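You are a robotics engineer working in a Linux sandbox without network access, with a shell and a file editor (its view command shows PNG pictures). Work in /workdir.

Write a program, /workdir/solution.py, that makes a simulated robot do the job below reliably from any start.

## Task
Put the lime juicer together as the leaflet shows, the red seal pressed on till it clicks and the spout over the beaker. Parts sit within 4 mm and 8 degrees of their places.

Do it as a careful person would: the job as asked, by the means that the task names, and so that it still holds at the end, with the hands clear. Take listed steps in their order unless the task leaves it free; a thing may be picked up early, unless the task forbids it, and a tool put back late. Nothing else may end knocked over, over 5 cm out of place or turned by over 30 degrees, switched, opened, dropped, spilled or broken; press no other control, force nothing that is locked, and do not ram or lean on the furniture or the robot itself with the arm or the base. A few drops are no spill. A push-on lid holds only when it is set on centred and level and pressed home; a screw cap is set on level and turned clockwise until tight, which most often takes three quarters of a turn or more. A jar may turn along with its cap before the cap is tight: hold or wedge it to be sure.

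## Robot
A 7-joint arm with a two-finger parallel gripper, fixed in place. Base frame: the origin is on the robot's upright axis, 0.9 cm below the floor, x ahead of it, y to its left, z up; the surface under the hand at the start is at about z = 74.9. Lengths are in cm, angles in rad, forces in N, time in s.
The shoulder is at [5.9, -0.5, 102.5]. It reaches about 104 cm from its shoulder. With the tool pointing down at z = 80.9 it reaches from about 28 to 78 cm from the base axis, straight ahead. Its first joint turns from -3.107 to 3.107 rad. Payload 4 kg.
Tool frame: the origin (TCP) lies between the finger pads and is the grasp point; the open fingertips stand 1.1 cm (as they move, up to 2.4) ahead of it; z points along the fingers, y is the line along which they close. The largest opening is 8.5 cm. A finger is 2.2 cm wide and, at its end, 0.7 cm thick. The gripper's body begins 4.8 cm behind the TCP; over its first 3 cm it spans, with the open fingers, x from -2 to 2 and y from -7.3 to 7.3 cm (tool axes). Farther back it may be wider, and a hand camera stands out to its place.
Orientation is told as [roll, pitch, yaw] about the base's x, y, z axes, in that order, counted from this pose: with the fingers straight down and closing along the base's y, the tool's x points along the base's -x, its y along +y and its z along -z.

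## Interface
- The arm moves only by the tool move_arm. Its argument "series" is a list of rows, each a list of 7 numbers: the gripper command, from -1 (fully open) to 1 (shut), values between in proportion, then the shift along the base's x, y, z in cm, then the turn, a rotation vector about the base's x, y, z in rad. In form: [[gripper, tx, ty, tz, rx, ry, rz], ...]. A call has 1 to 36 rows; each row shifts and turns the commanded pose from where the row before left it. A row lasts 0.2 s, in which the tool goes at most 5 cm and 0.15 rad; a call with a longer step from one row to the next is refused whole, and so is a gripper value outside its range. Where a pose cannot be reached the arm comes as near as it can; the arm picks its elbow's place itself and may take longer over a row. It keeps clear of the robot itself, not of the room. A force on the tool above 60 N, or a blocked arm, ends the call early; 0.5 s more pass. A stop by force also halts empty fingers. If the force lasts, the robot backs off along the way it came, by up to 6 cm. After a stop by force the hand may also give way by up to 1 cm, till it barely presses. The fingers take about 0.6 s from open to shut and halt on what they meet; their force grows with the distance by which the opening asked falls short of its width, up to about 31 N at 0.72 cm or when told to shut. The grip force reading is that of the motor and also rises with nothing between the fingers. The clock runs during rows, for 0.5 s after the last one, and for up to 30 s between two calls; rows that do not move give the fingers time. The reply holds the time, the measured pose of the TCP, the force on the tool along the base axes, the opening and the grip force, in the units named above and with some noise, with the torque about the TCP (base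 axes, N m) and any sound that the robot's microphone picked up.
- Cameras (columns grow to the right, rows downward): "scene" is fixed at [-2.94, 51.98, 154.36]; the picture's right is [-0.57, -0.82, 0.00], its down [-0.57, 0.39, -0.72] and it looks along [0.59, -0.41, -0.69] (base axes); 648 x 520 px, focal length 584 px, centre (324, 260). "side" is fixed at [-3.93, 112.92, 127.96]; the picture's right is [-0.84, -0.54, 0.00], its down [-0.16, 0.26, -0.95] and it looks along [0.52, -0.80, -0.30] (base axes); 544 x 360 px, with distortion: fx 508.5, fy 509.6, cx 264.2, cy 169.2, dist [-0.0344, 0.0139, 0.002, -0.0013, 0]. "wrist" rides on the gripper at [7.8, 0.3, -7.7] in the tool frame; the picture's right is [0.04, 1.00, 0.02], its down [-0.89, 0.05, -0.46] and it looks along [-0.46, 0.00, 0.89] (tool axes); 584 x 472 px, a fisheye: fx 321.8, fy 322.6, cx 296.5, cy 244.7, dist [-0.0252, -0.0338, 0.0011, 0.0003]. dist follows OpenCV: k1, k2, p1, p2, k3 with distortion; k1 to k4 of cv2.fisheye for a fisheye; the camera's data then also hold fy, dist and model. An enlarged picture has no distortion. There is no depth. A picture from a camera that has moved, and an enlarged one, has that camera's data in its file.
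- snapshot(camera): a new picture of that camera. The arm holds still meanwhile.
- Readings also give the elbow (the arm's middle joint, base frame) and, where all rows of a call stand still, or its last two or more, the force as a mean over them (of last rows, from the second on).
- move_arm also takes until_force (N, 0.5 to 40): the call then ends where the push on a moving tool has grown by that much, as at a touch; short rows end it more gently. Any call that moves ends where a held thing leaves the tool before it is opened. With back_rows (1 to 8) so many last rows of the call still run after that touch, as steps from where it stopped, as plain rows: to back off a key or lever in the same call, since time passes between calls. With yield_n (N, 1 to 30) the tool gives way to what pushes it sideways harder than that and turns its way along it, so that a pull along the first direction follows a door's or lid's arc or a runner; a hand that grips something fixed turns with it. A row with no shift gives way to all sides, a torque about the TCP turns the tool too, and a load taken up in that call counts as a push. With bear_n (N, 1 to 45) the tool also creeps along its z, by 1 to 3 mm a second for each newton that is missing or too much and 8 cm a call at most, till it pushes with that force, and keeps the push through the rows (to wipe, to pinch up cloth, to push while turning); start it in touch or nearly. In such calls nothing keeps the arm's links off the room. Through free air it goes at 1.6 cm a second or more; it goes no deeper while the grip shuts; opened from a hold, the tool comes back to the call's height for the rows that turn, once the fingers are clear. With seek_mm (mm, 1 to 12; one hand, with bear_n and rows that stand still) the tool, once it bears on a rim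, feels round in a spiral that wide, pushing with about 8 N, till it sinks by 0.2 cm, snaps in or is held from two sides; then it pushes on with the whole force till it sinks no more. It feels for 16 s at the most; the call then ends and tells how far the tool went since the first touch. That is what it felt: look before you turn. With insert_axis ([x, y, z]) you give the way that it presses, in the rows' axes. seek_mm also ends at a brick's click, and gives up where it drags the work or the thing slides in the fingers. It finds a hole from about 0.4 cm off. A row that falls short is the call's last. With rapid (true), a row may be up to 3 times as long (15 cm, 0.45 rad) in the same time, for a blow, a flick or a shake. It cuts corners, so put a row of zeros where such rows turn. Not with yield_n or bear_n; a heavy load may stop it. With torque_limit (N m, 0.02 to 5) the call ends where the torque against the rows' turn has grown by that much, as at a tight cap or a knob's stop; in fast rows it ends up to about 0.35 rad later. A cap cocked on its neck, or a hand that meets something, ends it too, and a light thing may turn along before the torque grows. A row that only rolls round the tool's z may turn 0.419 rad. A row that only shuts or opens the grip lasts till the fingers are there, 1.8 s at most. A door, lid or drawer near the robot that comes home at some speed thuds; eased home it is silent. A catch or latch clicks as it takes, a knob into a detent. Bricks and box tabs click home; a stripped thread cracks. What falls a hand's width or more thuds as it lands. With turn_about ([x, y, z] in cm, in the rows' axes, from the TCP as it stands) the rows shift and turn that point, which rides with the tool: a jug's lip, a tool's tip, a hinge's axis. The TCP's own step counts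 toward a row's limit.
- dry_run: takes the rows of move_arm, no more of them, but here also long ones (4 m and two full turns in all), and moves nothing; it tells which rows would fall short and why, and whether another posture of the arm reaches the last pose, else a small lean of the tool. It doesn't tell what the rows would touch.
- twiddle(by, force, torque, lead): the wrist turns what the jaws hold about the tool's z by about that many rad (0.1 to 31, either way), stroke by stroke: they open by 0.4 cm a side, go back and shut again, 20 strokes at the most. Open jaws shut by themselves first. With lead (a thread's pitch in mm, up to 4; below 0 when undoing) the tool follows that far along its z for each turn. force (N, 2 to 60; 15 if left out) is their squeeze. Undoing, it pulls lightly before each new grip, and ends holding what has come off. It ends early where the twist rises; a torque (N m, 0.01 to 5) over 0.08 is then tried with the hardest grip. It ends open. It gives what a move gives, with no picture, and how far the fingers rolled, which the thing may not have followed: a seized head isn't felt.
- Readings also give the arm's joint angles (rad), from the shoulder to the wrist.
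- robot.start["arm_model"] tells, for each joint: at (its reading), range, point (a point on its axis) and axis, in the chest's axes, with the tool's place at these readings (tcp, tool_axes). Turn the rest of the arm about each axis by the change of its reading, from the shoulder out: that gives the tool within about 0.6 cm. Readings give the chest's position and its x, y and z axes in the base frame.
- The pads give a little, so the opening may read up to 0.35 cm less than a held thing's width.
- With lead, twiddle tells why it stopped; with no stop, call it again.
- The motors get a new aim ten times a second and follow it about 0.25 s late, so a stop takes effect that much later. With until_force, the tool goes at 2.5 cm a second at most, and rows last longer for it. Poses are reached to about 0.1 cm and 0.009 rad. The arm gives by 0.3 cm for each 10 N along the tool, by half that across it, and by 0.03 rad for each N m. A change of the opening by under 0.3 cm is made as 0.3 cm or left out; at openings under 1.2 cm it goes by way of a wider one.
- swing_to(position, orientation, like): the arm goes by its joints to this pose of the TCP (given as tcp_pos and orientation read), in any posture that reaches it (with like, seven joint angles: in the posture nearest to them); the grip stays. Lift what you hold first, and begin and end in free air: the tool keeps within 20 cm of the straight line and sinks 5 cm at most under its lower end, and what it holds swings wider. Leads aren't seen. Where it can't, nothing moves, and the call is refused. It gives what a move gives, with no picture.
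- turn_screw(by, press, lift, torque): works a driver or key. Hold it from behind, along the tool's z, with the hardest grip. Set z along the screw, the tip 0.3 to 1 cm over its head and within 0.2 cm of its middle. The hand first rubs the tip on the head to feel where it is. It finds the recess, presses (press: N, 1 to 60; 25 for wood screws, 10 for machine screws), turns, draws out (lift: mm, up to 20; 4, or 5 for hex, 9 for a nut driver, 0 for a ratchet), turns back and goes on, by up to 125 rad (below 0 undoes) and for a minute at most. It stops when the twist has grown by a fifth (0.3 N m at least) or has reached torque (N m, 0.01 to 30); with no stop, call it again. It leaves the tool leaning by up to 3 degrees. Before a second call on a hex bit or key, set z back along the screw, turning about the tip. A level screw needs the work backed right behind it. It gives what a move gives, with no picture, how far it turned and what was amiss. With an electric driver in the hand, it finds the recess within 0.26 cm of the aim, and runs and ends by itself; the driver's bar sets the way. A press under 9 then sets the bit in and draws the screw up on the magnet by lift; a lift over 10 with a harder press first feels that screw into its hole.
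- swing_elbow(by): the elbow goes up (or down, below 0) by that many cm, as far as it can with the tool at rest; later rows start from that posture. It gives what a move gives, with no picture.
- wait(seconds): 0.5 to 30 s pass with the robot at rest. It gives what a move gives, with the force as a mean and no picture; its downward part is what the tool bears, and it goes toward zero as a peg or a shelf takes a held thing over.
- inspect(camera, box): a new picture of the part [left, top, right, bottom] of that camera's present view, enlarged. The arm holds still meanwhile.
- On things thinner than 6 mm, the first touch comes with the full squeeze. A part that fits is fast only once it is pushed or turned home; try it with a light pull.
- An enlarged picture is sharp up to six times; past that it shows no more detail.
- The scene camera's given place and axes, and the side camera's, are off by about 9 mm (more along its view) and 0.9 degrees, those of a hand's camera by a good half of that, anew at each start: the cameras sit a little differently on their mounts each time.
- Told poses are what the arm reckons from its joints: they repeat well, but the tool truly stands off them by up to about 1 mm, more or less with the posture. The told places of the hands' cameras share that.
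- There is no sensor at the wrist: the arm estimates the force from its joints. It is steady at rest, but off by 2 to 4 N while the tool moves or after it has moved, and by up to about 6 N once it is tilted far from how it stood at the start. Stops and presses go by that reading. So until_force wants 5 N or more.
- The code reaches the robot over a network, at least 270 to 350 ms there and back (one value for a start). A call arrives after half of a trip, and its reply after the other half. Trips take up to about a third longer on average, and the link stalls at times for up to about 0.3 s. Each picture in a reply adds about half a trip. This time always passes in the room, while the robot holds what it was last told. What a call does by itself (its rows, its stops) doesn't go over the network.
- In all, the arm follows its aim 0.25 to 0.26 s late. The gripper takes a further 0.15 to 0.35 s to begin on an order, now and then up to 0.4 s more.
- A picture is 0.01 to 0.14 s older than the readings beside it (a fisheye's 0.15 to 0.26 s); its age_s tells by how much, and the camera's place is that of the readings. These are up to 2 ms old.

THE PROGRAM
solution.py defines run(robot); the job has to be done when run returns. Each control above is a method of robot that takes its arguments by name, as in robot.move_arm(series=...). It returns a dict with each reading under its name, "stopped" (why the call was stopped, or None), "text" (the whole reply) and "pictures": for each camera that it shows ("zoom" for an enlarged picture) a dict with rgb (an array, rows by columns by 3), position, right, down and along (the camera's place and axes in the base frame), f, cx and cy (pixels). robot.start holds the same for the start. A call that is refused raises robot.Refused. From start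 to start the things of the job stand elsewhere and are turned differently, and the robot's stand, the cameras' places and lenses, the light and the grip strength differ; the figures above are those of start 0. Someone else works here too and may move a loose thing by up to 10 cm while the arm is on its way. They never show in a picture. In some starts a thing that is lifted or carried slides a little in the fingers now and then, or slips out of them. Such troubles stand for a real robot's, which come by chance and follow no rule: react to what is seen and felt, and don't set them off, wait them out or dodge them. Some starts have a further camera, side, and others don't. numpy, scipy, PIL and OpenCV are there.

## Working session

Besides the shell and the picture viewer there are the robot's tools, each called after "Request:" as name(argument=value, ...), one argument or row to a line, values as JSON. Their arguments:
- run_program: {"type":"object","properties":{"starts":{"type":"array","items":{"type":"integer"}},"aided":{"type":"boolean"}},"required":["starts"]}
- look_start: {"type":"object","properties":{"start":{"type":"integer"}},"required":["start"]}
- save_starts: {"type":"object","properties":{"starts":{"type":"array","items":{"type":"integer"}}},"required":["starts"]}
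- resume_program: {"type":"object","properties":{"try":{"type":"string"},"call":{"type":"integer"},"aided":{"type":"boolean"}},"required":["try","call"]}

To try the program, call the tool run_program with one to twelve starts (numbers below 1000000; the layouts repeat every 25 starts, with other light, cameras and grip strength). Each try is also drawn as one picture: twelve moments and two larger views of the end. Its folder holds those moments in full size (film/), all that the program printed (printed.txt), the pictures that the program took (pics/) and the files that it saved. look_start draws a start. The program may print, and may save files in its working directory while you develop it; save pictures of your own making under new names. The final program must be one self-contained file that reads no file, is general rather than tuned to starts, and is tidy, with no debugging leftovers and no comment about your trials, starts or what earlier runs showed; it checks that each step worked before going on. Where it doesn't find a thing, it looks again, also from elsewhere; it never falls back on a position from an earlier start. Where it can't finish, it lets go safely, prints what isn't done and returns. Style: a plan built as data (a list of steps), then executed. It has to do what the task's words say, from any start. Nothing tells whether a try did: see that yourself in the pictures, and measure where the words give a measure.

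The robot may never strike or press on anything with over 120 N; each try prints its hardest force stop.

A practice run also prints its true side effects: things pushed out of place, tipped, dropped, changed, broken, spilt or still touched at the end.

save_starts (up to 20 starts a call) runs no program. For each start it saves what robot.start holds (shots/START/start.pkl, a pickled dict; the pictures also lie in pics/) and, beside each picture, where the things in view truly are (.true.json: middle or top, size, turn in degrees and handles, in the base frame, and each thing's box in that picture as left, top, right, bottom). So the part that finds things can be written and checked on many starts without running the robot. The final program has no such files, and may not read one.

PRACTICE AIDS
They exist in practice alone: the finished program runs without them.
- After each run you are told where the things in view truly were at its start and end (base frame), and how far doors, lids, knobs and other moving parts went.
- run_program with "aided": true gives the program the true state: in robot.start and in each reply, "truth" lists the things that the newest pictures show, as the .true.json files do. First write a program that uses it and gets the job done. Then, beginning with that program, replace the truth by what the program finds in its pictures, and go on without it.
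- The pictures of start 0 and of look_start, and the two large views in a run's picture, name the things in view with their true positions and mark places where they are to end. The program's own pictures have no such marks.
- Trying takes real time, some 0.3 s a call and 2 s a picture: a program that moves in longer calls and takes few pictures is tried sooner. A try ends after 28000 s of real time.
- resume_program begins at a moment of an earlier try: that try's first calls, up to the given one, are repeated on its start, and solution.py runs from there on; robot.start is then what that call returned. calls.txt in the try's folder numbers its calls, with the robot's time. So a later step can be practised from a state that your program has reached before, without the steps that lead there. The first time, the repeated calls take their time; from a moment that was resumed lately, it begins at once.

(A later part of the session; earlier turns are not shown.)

```bash
cd /workdir && cat dev/src/p1_shapes.py dev/src/p2_vision.py
```

```text
"""Puts the lime juicer together as its leaflet shows.

The hand camera finds each thing by matching its edges to a model of its shape.
Each step of PLAN picks one part, measures how it sits in the fingers, sets it
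on its seat and looks whether it sits there. Units: cm, rad, N.
"""
from contextlib import suppress
from dataclasses import dataclass, replace
from functools import cache

import cv2
import numpy as np
from numpy.linalg import inv as inverse
from scipy.ndimage import gaussian_filter1d
from scipy.spatial.transform import Rotation

# ---------------------------------------------------------------- poses

UP = np.array([0.0, 0.0, 1.0])
FLIP = np.diag([1.0, -1.0, -1.0])
FAR = 4.0  # clearances are counted up to this distance


def pose(position=(0, 0, 0), turn=(0, 0, 0)):
    """4 x 4 matrix from a position and a rotation vector."""
    matrix = np.eye(4)
    matrix[:3, :3] = Rotation.from_rotvec(turn).as_matrix()
    matrix[:3, 3] = position
    return matrix


def spin(angle):
    return pose(turn=UP * angle)


def raised(matrix, height):
    return pose(UP * height) @ matrix


def apply(matrix, points):
    return points @ matrix[:3, :3].T + matrix[:3, 3]


def unapply(matrix, points):
    return (points - matrix[:3, 3]) @ matrix[:3, :3]


def unit(vectors):
    return vectors / (np.linalg.norm(vectors, axis=-1, keepdims=True) + 1e-12)


def wrap(angle, period=2 * np.pi):
    return (angle + period / 2) % period - period / 2


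def yaw_of(matrix):
    return np.arctan2(matrix[1, 0], matrix[0, 0])


def tilt_of(matrix):
    return np.arccos(np.clip(matrix[2, 2], -1, 1))


def turn_between(start, end):
    return Rotation.from_matrix(end[:3, :3] @ start[:3, :3].T).as_rotvec()


def between(start, end, share):
    matrix = pose(turn=share * turn_between(start, end)) @ start
    matrix[:3, 3] = (start + share * (end - start))[:3, 3]
    return matrix


def hand_pose(position, heading, lean, roll=0.0):
    """Tool pose with the camera's side toward `heading` and the fingers leaning that way."""
    matrix = pose(position)
    matrix[:3, :3] = Rotation.from_euler("ZYX", [heading, -lean, roll]).as_matrix() @ FLIP
    return matrix


def hand_angles(matrix):
    """Heading, lean and roll of a tool pose."""
    return Rotation.from_matrix(matrix[:3, :3] @ FLIP).as_euler("ZYX") * [1, -1, 1]


def circle(radius, height, angles):
    return np.c_[radius * np.cos(angles), radius * np.sin(angles), np.full(len(angles), height)]


# ---------------------------------------------------------------- shapes
# An edge sample is four vectors: its point, its tangent and the two faces that leave it.


def line_samples(start, end, face_a, face_b):
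    count = int(np.clip(np.linalg.norm(end - start) / 0.22, 1, 14))
    share = (np.arange(count)[:, None] + 0.5) / count
    return np.stack(np.broadcast_arrays(start + share * (end - start), unit(end - start), face_a, face_b), 1)


class Round:
    """A closed profile of (radius, height) corners, swept round an upright axis."""

    CELL = 0.02

    def __init__(self, profile, at=(0, 0), notch=0.0, smooth=(), opaque=True):
        self.profile = np.array(profile, float)
        self.at = np.array([*at, 0.0])
        self.notch, self.smooth, self.opaque = notch, smooth, opaque
        self.origin = np.array([-0.2, self.profile[:, 1].min() - 0.2])
        columns, rows = ((self.profile.max(0) + FAR - self.origin) / self.CELL).astype(int)
        corners = np.where((self.profile == 0) & [True, False], self.origin, self.profile)
        section = np.zeros((rows, columns), np.uint8)
        cv2.fillPoly(section, [np.round((corners - self.origin) / self.CELL).astype(np.int32)], 1)
        self.core = cv2.erode(section, np.ones((5, 5), np.uint8)) > 0
        with_underside = np.maximum.accumulate(section[::-1])[::-1]
        self.gaps = cv2.distanceTransform(1 - with_underside, cv2.DIST_L2, 5) * self.CELL

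    def radius(self, x, y):
        radius = np.hypot(x, y)
        return np.where(x > radius * np.cos(self.notch), 99, radius) if self.notch else radius

    def look_up(self, table, points):
        radius = self.radius(points[..., 0] - self.at[0], points[..., 1] - self.at[1])
        column = np.clip((radius - self.origin[0]) / self.CELL + 0.5, 0, table.shape[1] - 1)
        row = np.clip((points[..., 2] - self.origin[1]) / self.CELL + 0.5, 0, table.shape[0] - 1)
        return table[row.astype(int), column.astype(int)]

    def contains(self, points):
        return self.look_up(self.core, points)

    def gap(self, points):
        """Distance to the solid or to the space right under it."""
        return self.look_up(self.gaps, points)

    def corners(self):
        return zip(np.roll(self.profile, 1, 0), self.profile, np.roll(self.profile, -1, 0))

    def edges(self, eye):
        eye = eye - self.at
        for index, (before, here, after) in enumerate(self.corners()):
            if here[0] > 0 and index not in self.smooth:
                count = int(np.clip(here[0] * 22, 20, 72))
                angles = self.notch + (np.arange(count) + 0.5) / count * 2 * (np.pi - self.notch)
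                ring = circle(*here, angles)
                yield np.stack([ring + self.at, circle(1, 0, angles + np.pi / 2),
                                circle(*before, angles) - ring, circle(*after, angles) - ring], 1)
            run, rise = after - here
            if abs(rise) < 0.25 or here[0] + after[0] == 0 or index in self.smooth:
                continue
            grazing = (here[0] - run / rise * (here[1] - eye[2])) / (np.hypot(*eye[:2]) + 1e-9)
            sides = [self.notch, -self.notch] if self.notch else []
            if abs(grazing) < 1:
                sides += list(np.arctan2(eye[1], eye[0]) + np.arccos(grazing) * np.array([1, -1]))
            for start, end in zip(circle(*here, np.array(sides)), circle(*after, np.array(sides))):
                inward = -start * [1, 1, 0]
                yield line_samples(start + self.at, end + self.at, inward, inward)


class Hexagon(Round):
    """The profile's radius is the distance to the flats, one of which faces +x."""

    def radius(self, x, y):
        return np.maximum(abs(x), 0.5 * abs(x) + 0.866 * abs(y))

    def outline(self, radius, height):
        return circle(radius / 0.866, height, np.radians(np.arange(30, 390, 60)))

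    def edges(self, eye):
        for corners in self.corners():
            if corners[1][0] == 0:
                continue
            before, here, after = (self.outline(*corner) + self.at for corner in corners)
            for k in range(-1, len(here) - 1):
                faces = [(other[k] + other[k + 1] - here[k] - here[k + 1]) / 2 for other in (before, after)]
                yield line_samples(here[k], here[k + 1], *faces)
                if abs(after[k, 2] - here[k, 2]) > 0.25:
                    yield line_samples(here[k], after[k], here[k - 1] - here[k], here[k + 1] - here[k])


class Block(Hexagon):
    """A box that is longer along x than along y."""

    def __init__(self, x, y, z):
        half = (y[1] - y[0]) / 2
        self.stretch = (x[1] - x[0]) / 2 - half
        super().__init__([(0, z[0]), (half, z[0]), (half, z[1]), (0, z[1])], (np.mean(x), np.mean(y)))

    def radius(self, x, y):
        return np.maximum(abs(x) - self.stretch, abs(y))

    def outline(self, radius, height):
        return np.array([[1, 1, 1], [-1, 1, 1], [-1, -1, 1], [1, -1, 1]]) * [radius + self.stretch, radius, height]


class Ribs(Round):
    """Twelve ribs whose crests follow the profile, one of them toward +x."""

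    def radius(self, x, y):
        return np.hypot(x, y) / (1 - 0.17 * abs(np.sin(6 * np.arctan2(y, x))))

    def edges(self, eye):
        angles = np.arange(12) * np.pi / 6
        for _, here, after in self.corners():
            if here[0] * after[0] > 0:
                crests = circle(*here, angles)
                grooves = [circle(0.85 * here[0], here[1], angles + side * np.pi / 12) - crests for side in (1, -1)]
                for rib in zip(crests, circle(*after, angles), *grooves):
                    yield line_samples(*rib)


class Card:
    """The leaflet: a card that stands on the y axis and leans toward +x."""

    HALF, DEPTH, HEIGHT = 21.5, 18.6, 27.2
    opaque = True

    def __init__(self):
        self.slope = np.array([self.DEPTH, 0, self.HEIGHT])
        self.across = np.array([0, self.HALF, 0])
        self.normal = unit(np.array([-self.HEIGHT, 0, self.DEPTH]))

    def gap(self, points):
        return np.maximum.reduce([points @ self.normal, abs(points[..., 1]) - self.HALF,
                                  points[..., 2] - self.HEIGHT, points[..., 0] - self.DEPTH])

    def contains(self, points):
        return self.gap(points) < -0.3

    def edges(self, eye):
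        corners = [self.across, -self.across, self.slope - self.across, self.slope + self.across]
        for k in range(-2, 2):
            face = corners[k + 2] - corners[k + 1]
            yield line_samples(corners[k], corners[k + 1], face, face)


class Shape:
    """A thing at its nominal size, standing on z = 0. `repeat` is the turn after which it looks the same."""

    def __init__(self, *solids, repeat=0.0):
        self.solids, self.repeat = solids, repeat
        self.points = self.edges(np.array([0, 0, 99.0]))[:, 0]
        self.low, self.high = self.points.min(0), self.points.max(0)
        self.radius, self.height = self.high[1], self.high[2]

    def edges(self, eye):
        return np.concatenate([samples for solid in self.solids for samples in solid.edges(eye)])


SHAPES = {
    "base": Shape(
        Round([(0, 0), (6.8, 0), (6.8, 1.3), (6.57, 1.38), (6.57, 12), (1.4, 12), (1.4, 13.15), (0, 13.15)]),
        Round([(6.15, 12), (6.58, 12), (6.58, 13.4), (6.3, 13.4), (6.15, 13.2)], notch=0.188),
        Hexagon([(0, 13.15), (0.5, 13.15), (0.5, 16.3), (0.33, 16.6), (0, 16.6)]),
        Block((4, 14), (-3.8, 3.8), (0, 0.8)),
        Round([(2.95, 0.8), (3.4, 0.8), (3.4, 1.5), (3.1, 1.6), (2.95, 1.42)], at=(10.2, 0)),
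        repeat=2 * np.pi),
    "beaker": Shape(Round([(0, 0.05), (2.8, 0.05), (2.8, 8.5), (2.67, 8.5), (2.67, 0.3), (0, 0.3)])),
    "seal": Shape(Round([(0.63, 0.08), (1.3, 0.08), (1.3, 0.79), (1.2, 0.9), (0.735, 0.9), (0.63, 0.79)])),
    "bowl": Shape(
        Round([(1.55, 0.12), (6, 0.12), (6, 4.17), (5.7, 4.17), (5.7, 0.4), (1.85, 0.4), (1.85, 2.58), (1.55, 2.58)]),
        Block((5.9, 9.38), (-0.95, 0.95), (0.2, 0.45)),
        Block((5.9, 9.38), (0.73, 0.95), (0.45, 1.35)),
        Block((5.9, 9.38), (-0.95, -0.73), (0.45, 1.35)),
        repeat=2 * np.pi),
    "sieve": Shape(Round([(2.1, 0.04), (5.5, 0.04), (5.55, 1.72), (5.99, 1.72), (5.99, 1.97), (5.58, 1.97),
                          (5.56, 2.95), (5.47, 3.1), (5.35, 3.1), (5.25, 0.2), (2.1, 0.2)])),
    "coupling": Shape(Hexagon([(0.535, 0.05), (1, 0.05), (1, 3), (0.85, 3.2), (0.535, 3.2)]), repeat=np.pi / 3),
    "cone": Shape(
        Round([(0, 0.03), (2.8, 0.03), (2.78, 0.7), (2.25, 1.97), (1.85, 2.9), (1.2, 3.87), (0, 4.5)],
              smooth=(2, 3, 4, 5)),
        Ribs([(0, 0.95), (2.82, 0.95), (2.63, 1.97), (2.21, 2.9), (1.43, 3.87), (0.4, 4.5), (0, 4.5)]),
        repeat=np.pi / 6),
    "guard": Shape(Round([(5.7, 0.08), (6, 0.08), (6, 4.93), (5.7, 4.93)], opaque=False)),
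    "lid": Shape(Round([(0, 0), (5.55, 0), (5.55, 0.65), (6.1, 0.65), (6.1, 0.96), (1.09, 1.38), (1.09, 2.6),
                        (1.29, 2.6), (1.29, 3.38), (1.15, 3.5), (0, 3.5)])),
    "leaflet": Shape(Card(), repeat=2 * np.pi),
}


@dataclass
class Body:
    """A shape at its place in the base frame."""

    name: str
    pose: np.ndarray
    scale: float

    @property
    def shape(self):
        return SHAPES[self.name]

    @property
    def position(self):
        return self.pose[:3, 3]

    @property
    def height(self):
        return self.shape.height * self.scale

    @property
    def top(self):
        return self.points[:, 2].max()

    @property
    def middle(self):
        return self.to_world(UP * self.shape.height / 2)

    @property
    def points(self):
        return self.to_world(self.shape.points)

    def at(self, matrix):
        return replace(self, pose=matrix)

    def moved(self, change):
        return self.at(change @ self.pose)

    def flipped(self):
        return self.at(self.pose @ pose(UP * self.height, (np.pi, 0, 0)))

    def to_world(self, points):
        return apply(self.pose, points * self.scale)

    def to_local(self, points):
        return unapply(self.pose, points) / self.scale

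    def edges(self, eye):
        samples = self.shape.edges(self.to_local(eye)) * self.scale @ self.pose[:3, :3].T
        samples[:, 0] += self.position
        return samples

    def gap(self, points):
        """Distance of each point from the body, FAR at the most."""
        local = self.to_local(points)
        near = ((local > self.shape.low - [FAR, FAR, 99]) & (local < self.shape.high + FAR)).all(-1)
        gaps = np.full(near.shape, FAR)
        gaps[near] = np.minimum.reduce([solid.gap(local[near]) for solid in self.shape.solids]) * self.scale
        return np.minimum(gaps, FAR)

    def hides(self, points, eye):
        """Which of the points lie behind the body, seen from the eye."""
        local = self.to_local(points)
        rays = unit(self.to_local(eye) - local)
        enter, leave = ray_spans(local, rays, self.shape.low - 0.1, self.shape.high + 0.1)
        hidden = leave > enter
        if hidden.any():
            stride = 1.0 if self.name == "leaflet" else 0.07
            steps = enter[hidden, None] + np.arange(0.04, (leave - enter)[hidden].max() + stride, stride)
            walk = (local[hidden, None] + steps[..., None] * rays[hidden, None]).astype(np.float32)
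            hidden[hidden] = sum(solid.contains(walk).any(1) for solid in self.shape.solids if solid.opaque) > 0
        return hidden


def ray_spans(starts, rays, low, high):
    """Where each ray enters and leaves a box; it misses if it leaves first."""
    rays = np.where(abs(rays) < 1e-9, 1e-9, rays)
    first, second = (low - starts) / rays, (high - starts) / rays
    return np.maximum(np.minimum(first, second).max(-1), 0), np.maximum(first, second).min(-1)


# ---------------------------------------------------------------- the hand

FULL_OPENING = 8.5
PAD_HALF_WIDTH = 1.1
LENS = np.array([8.1, 0.0, -7.7])  # about where the hand camera is, in the tool frame
HOUSING = [((-2, -4.3, -7.8), (2, 4.3, -4.8)), ((-3.9, -4.3, -14), (3.9, 4.3, -7.8)),
           ((-5.8, -2.5, -13.5), (-3.6, 2.5, -8.8)), ((4.5, -2.2, -13.2), (10.6, 2.2, -7.2)),
           ((3.9, -4.7, -18.5), (7.5, 4.7, -13.5)), ((-4.3, -4.3, -34), (4.3, 4.3, -14))]


def fingertip(opening):
    """How far the fingertips stand ahead of the TCP; the fingers swing on links."""
    return np.sqrt(5.75 ** 2 - (opening / 2 - 0.57) ** 2) - 3.3


def finger_boxes(opening):
    """Boxes (low, high) in the tool frame that hold the pads, the fingers and their links."""
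    half, tip = opening / 2, fingertip(opening)
    pieces = [(1.1, half, half + 0.72, tip - 3.75, tip),
              (1.1, half + 0.72, half + 1.35, tip - 3.75, tip - 0.6),
              (1.95, half, half + 2.2, tip - 4.5, tip - 3.75),
              (1.95, max(half - 1.2, 0), half + 3.1, tip - 5.7, tip - 4.5),
              (1.95, 0, min(half + 4.4, 7.3), tip - 7, tip - 5.7),
              (1.95, 0, 7.0, -9.5, tip - 7)]
    return [((-x, min(side * inner, side * outer), back), (x, max(side * inner, side * outer), front))
            for x, inner, outer, back, front in pieces for side in (1, -1)]


def box_points(boxes, spacing):
    """Points on the faces of the boxes."""
    clouds = []
    for low, high in boxes:
        axes = [np.linspace(a, b, int(np.ceil((b - a) / spacing)) + 1) for a, b in zip(low, high)]
        grid = np.stack(np.meshgrid(*axes), -1).reshape(-1, 3)
        clouds.append(grid[(np.isclose(grid, low) | np.isclose(grid, high)).any(1)])
    return np.concatenate(clouds)


# ---------------------------------------------------------------- pictures

DIRECTIONS = 8  # edge directions that are told apart
LEAST_SPAN = 14.0  # an enlarged picture shows at least this much of the scene


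class View:
    """A picture of the hand camera. `mount` (shift, turn) corrects its told place and is shared by all views."""

    def __init__(self, picture, mount):
        self.rgb = np.asarray(picture["rgb"], np.uint8)
        self.size = np.array(self.rgb.shape[1::-1])
        self.focal = np.array([picture["f"], picture.get("fy", picture["f"])])
        self.centre = np.array([picture["cx"], picture["cy"]]) - 0.5
        self.model, self.dist = picture.get("model"), picture.get("dist")
        axes = np.c_[picture["right"], picture["down"], picture["along"]]
        self.told = pose(picture["position"], Rotation.from_matrix(axes).as_rotvec())
        self.mount = mount
        self.tool = self.opening = self.held = None  # what the hand hides
        self._edge_gaps = None

    @property
    def pose(self):
        return self.told @ pose(self.mount[:3], self.mount[3:])

    def pixels(self, local):
        """Pixels of points given in the camera's frame."""
        flat = local[..., :2] / np.maximum(local[..., 2:], 1e-3)
        if self.model == "fisheye":
            radius = np.hypot(flat[..., 0], flat[..., 1]) + 1e-9
            angle = np.arctan(radius)
            flat = flat * (angle * np.polyval([*self.dist[::-1], 1], angle ** 2) / radius)[..., None]
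        elif self.model:
            flat = flat * np.polyval([*self.dist[1::-1], 1], np.minimum((flat ** 2).sum(-1), 3))[..., None]
        return flat * self.focal + self.centre

    def project(self, points):
        return self.pixels(unapply(self.pose, points))

    def frames(self, pixels):
        """Which pixels lie well inside the picture and inside a fisheye's circle."""
        inside = ((pixels > 4) & (pixels < self.size - 5)).all(-1)
        if self.model == "fisheye":
            inside &= np.linalg.norm(pixels - self.centre, axis=-1) < 0.535 * self.size[0]
        return inside

    def shows(self, points, bodies=()):
        """Which points are in the picture and hidden neither by the hand nor by the bodies."""
        eye = self.pose[:3, 3]
        seen = self.frames(self.project(points))
        local = unapply(self.tool, points)
        rays = unapply(self.tool, eye) - local
        for low, high in finger_boxes(self.opening) + HOUSING[:2]:
            enter, leave = ray_spans(local, rays, np.subtract(low, 0.12), np.add(high, 0.12))
            seen &= leave < enter
        for body in bodies:
            seen[seen] = ~body.hides(points[seen], eye)
        if self.held and self.held.name not in [body.name for body in bodies]:
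            column, row = self.project(points[seen]).astype(int).T
            seen[seen] = self.cover([self.held])[row, column] == 0
        return seen

    def cover(self, bodies, trunk=False):
        """A mask of the pixels that the bodies, or only their round trunks, take up."""
        mask = np.zeros(self.rgb.shape[:2], np.float32)
        for body in bodies:
            for solid in body.shape.solids[:1 if trunk else None]:
                pixels = self.project(body.to_world(np.concatenate(list(solid.edges(UP * 99)))[:, 0]))
                if solid.opaque and self.frames(pixels).any():
                    cv2.fillConvexPoly(mask, cv2.convexHull(np.clip(pixels, -2000, 2000).astype(np.int32)), 1)
        return mask

    def box_round(self, points):
        """The box to enlarge so that it shows the points, or None if they are out of sight."""
        local = unapply(self.pose, points[self.frames(self.project(points))])
        if len(local) < 10:
            return None
        flat = local[:, :2] / local[:, 2:]
        margin = np.maximum(0.07, (LEAST_SPAN / local[:, 2].mean() - np.ptp(flat, axis=0)) / 2)
        (left, top), (right, bottom) = flat.min(0) - margin, flat.max(0) + margin
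        corners = self.pixels(np.array([[[left, top, 1], [left, bottom, 1]], [[right, top, 1], [right, bottom, 1]]]))
        low = np.clip([corners[0, :, 0].max(), corners[:, 0, 1].max()], 0, self.size - 24)
        high = np.clip([corners[1, :, 0].min(), corners[:, 1, 1].min()], low + 24, self.size)
        return [int(value) for value in (*low, *high)]

    @property
    def edge_gaps(self):
        """For each edge direction, every pixel's distance from the nearest such edge."""
        if self._edge_gaps is None:
            soft = cv2.GaussianBlur(self.rgb.astype(np.float32), (0, 0), 0.9)
            dx, dy = cv2.Sobel(soft, -1, 1, 0), cv2.Sobel(soft, -1, 0, 1)
            channel = (dx ** 2 + dy ** 2).argmax(2)[..., None]
            dx, dy = (np.take_along_axis(slope, channel, 2)[..., 0] for slope in (dx, dy))
            edges = cv2.Canny(dx.astype(np.int16), dy.astype(np.int16), 14, 32, L2gradient=True) > 0
            direction = np.arctan2(dy, dx) / np.pi * DIRECTIONS
            self._edge_gaps = np.stack([cv2.distanceTransform(
                np.uint8(~(edges & (abs(wrap(direction - k, DIRECTIONS)) < 0.9))), cv2.DIST_L2, 3)
                for k in range(DIRECTIONS)]).astype(np.float16)
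        return self._edge_gaps

    def nearest_edges(self, pixels, normals, reach):
        """Offset along its normal and strength (0 to 1) of the likeliest edge near each pixel."""
        offsets = np.arange(-np.ceil(2.5 * reach) - 3, np.ceil(2.5 * reach) + 3.1, 0.5)
        image, along = self.rgb.astype(np.float32), normals[:, ::-1] * [1, -1]
        colours = 0
        for shift in (-2, -0.7, 0.7, 2):
            spots = (pixels + shift * along)[:, None] + offsets[:, None] * normals[:, None]
            colours = colours + cv2.remap(image, spots.astype(np.float32), None, cv2.INTER_LINEAR,
                                          borderMode=cv2.BORDER_REPLICATE) / 4
        slope = 2 * np.linalg.norm(gaussian_filter1d(colours, 1.4, axis=1, order=1), axis=2)
        left, middle, right = slope[:, :-2], slope[:, 1:-1], slope[:, 2:]
        strength = ((middle > left) & (middle >= right)) * middle ** 2 / (middle ** 2 + 7.0 ** 2)
        best = np.arange(len(pixels)), (strength * np.exp(-0.5 * (offsets[1:-1] / reach) ** 2)).argmax(1)
        between = (left[best] - right[best]) / (left[best] - 2 * middle[best] + right[best] - 1e-6)
        return offsets[1:-1][best[1]] + 0.25 * np.clip(between, -1, 1), strength[best]


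# ---------------------------------------------------------------- fitting a body to pictures


def doubt(shift=0.0, rise=0.0, tilt=0.0, yaw=0.0, size=0.0, mount=0.0):
    """How far off a guess may be: the body's place, turn and size, then the camera's mount."""
    return np.r_[shift * np.ones(2), rise, tilt * np.ones(2), yaw, size, mount * np.repeat([0.45, 0.008], 3)]


class Outline:
    """The edges that one view shows of a body and its riders. Those against a background count the most."""

    def __init__(self, view, body, riders, others):
        self.view = view
        samples = np.concatenate([member.edges(view.pose[:3, 3]) for member in (body, *riders)])
        samples = samples[view.shows(samples[:, 0], [body, *riders, *others])]
        self.points = body.to_local(samples[:, 0])
        pixels = view.project(samples[:, 0])
        tangent, face_a, face_b = (100 * (view.project(samples[:, 0] + samples[:, k] / 100) - pixels)
                                   for k in (1, 2, 3))
        self.normals = unit(tangent)[:, ::-1] * [1, -1]
        side_a, side_b = (face_a * self.normals).sum(1), (face_b * self.normals).sum(1)
        self.weights = np.where(side_a * side_b > 0, 1, np.where(np.minimum(abs(side_a), abs(side_b)) > 3, 0.5, 0.1))
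        angles = np.arctan2(self.normals[:, 1], self.normals[:, 0])
        self.directions = np.round(angles / np.pi * DIRECTIONS).astype(int) % DIRECTIONS


class Fit:
    """Moves a guessed body and what rides on it, within its doubt, until its edges lie on those of the pictures.

    `body` is the result, `match` the share of its edges that the pictures bear out (`worst`: that of
    the worst picture), `seen` how many edge samples were in sight and `mount_change` the camera's correction.
    """

    def __init__(self, guess, views, spread, others=(), riders=(), pivot=None):
        self.guess, self.views, self.others, self.riders = guess, views, others, riders
        self.pivot = guess.pose @ pose(UP * guess.height / 2) if pivot is None else pivot
        self.basis = np.diag(spread)[(spread > 0) & ((np.arange(len(spread)) != 5) | (guess.shape.repeat > 0))]
        self.body, self.mount_change = guess, np.zeros(6)
        self.match = self.worst = 0.0
        state = np.zeros(len(self.basis))
        if not self._trace(state):
            return
        starts = [state, *self._search(state)]
        state = max((self._settle(start, (3, 2, 1.4, 1)) for start in starts), key=self._merit)
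        if not self._trace(state):
            return
        state = self._settle(state, (1.6, 1.2, 1, 1))
        self.body, self.mount_change = self._unpack(state)
        matched = np.split(self._matched(state), np.cumsum([len(o.points) for o in self.outlines[:-1]], dtype=int))
        self.match = sum(map(np.sum, matched)) / self.seen
        self.worst = min((own.sum() + 5) / (o.weights.sum() + 5) for own, o in zip(matched, self.outlines))

    def _unpack(self, state):
        change = state @ self.basis
        moved = self.pivot @ pose(change[:3], change[3:6]) @ inverse(self.pivot) @ self.guess.pose
        return Body(self.guess.name, moved, self.guess.scale * (1 + change[6])), change[7:]

    def _trace(self, state):
        body = self._unpack(state)[0]
        riders = [rider.moved(body.pose @ inverse(self.guess.pose)) for rider in self.riders]
        outlines = [Outline(view, body, riders, self.others) for view in self.views]
        self.outlines = [outline for outline in outlines if len(outline.points)]
        self.seen = sum(outline.weights.sum() for outline in self.outlines)
        return self.seen >= 12

    def _pixels(self, state):
        body, change = self._unpack(state)
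        mount = self.views[0].mount + change
        mount = pose(mount[:3], mount[3:])
        return [o.view.pixels(unapply(o.view.told @ mount, body.to_world(o.points))) for o in self.outlines]

    def _linearise(self, state):
        """Each outline's pixels and how they move with the state."""
        pixels = self._pixels(state)
        nudged = [self._pixels(state + 1e-3 * step) for step in np.eye(len(state))]
        return pixels, [np.stack([n[k] - own for n in nudged], -1) / 1e-3 for k, own in enumerate(pixels)]

    def _edges(self, pixels, reach):
        found = [o.view.nearest_edges(own, o.normals, reach) for o, own in zip(self.outlines, pixels)]
        offsets, strengths = np.concatenate(found, 1)
        return offsets, strengths * np.concatenate([o.weights for o in self.outlines])

    def _matched(self, state):
        offsets, weights = self._edges(self._pixels(state), 1.2)
        return weights * np.exp(-0.5 * (offsets / 1.2) ** 2)

    def _merit(self, state):
        return self._matched(state).sum() / self.seen - 0.002 * state @ state

    def _search(self, state):
        """A few good, distinct starting states, from a swarm that closes in on the pictures' edges."""
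        random = np.random.default_rng(0)
        pixels, slopes = self._linearise(state)
        motion = np.concatenate([np.einsum("nd,ndk->nk", o.normals, s) for o, s in zip(self.outlines, slopes)])
        stiffness = motion.T @ motion / len(motion)
        picks = [random.random(len(o.weights)) < o.weights * 260 / self.seen for o in self.outlines]
        swarm = random.normal(size=(2500, len(state)))
        for reach in np.geomspace(np.clip(np.sqrt(np.trace(stiffness)) / 3, 2, 10), 1.3, 7):
            score = 0
            for outline, own, slope, pick in zip(self.outlines, pixels, slopes, picks):
                spots = own[pick, :, None] + slope[pick] @ swarm.T + 0.5
                column, row = (np.clip(spots[:, k], 0, outline.view.size[k] - 1).astype(int) for k in (0, 1))
                gaps = outline.view.edge_gaps[outline.directions[pick, None], row, column].astype(np.float32)
                score = score + (1 / (1 + (gaps / reach) ** 2)).sum(0)
            score = score / max(sum(map(np.sum, picks)), 1) - 0.002 * (swarm ** 2).sum(1)
            ranked, leaders = swarm[np.argsort(-score)[:300]], []
            while len(ranked) and len(leaders) < 20:
                leaders.append(ranked[0])
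                apart = ranked - ranked[0]
                ranked = ranked[((apart @ stiffness) * apart).sum(1) > reach ** 2]
            scatter = np.linalg.inv(stiffness * len(state) / (1.5 * reach) ** 2 + 4 * np.eye(len(state)))
            parents = np.array(leaders)[(random.random(900) ** 2 * len(leaders)).astype(int)]
            swarm = np.r_[leaders, parents + random.normal(size=parents.shape) @ np.linalg.cholesky(scatter).T]
        return state + leaders[:4]

    def _settle(self, state, reaches):
        """Robust least squares on the distances to the nearest edges."""
        for reach in reaches:
            pixels, slopes = self._linearise(state)
            motion = np.concatenate([np.einsum("nd,ndk->nk", o.normals, s) for o, s in zip(self.outlines, slopes)])
            offsets, weights = self._edges(pixels, reach)
            step = np.zeros(len(state))
            for _ in range(5):
                weighted = motion.T * (weights / (1 + ((offsets - motion @ step) / reach) ** 2) ** 2)
                step = np.linalg.solve(weighted @ motion + 2 * np.eye(len(state)), weighted @ offsets - 2 * state)
            state = state + step
        return state
```

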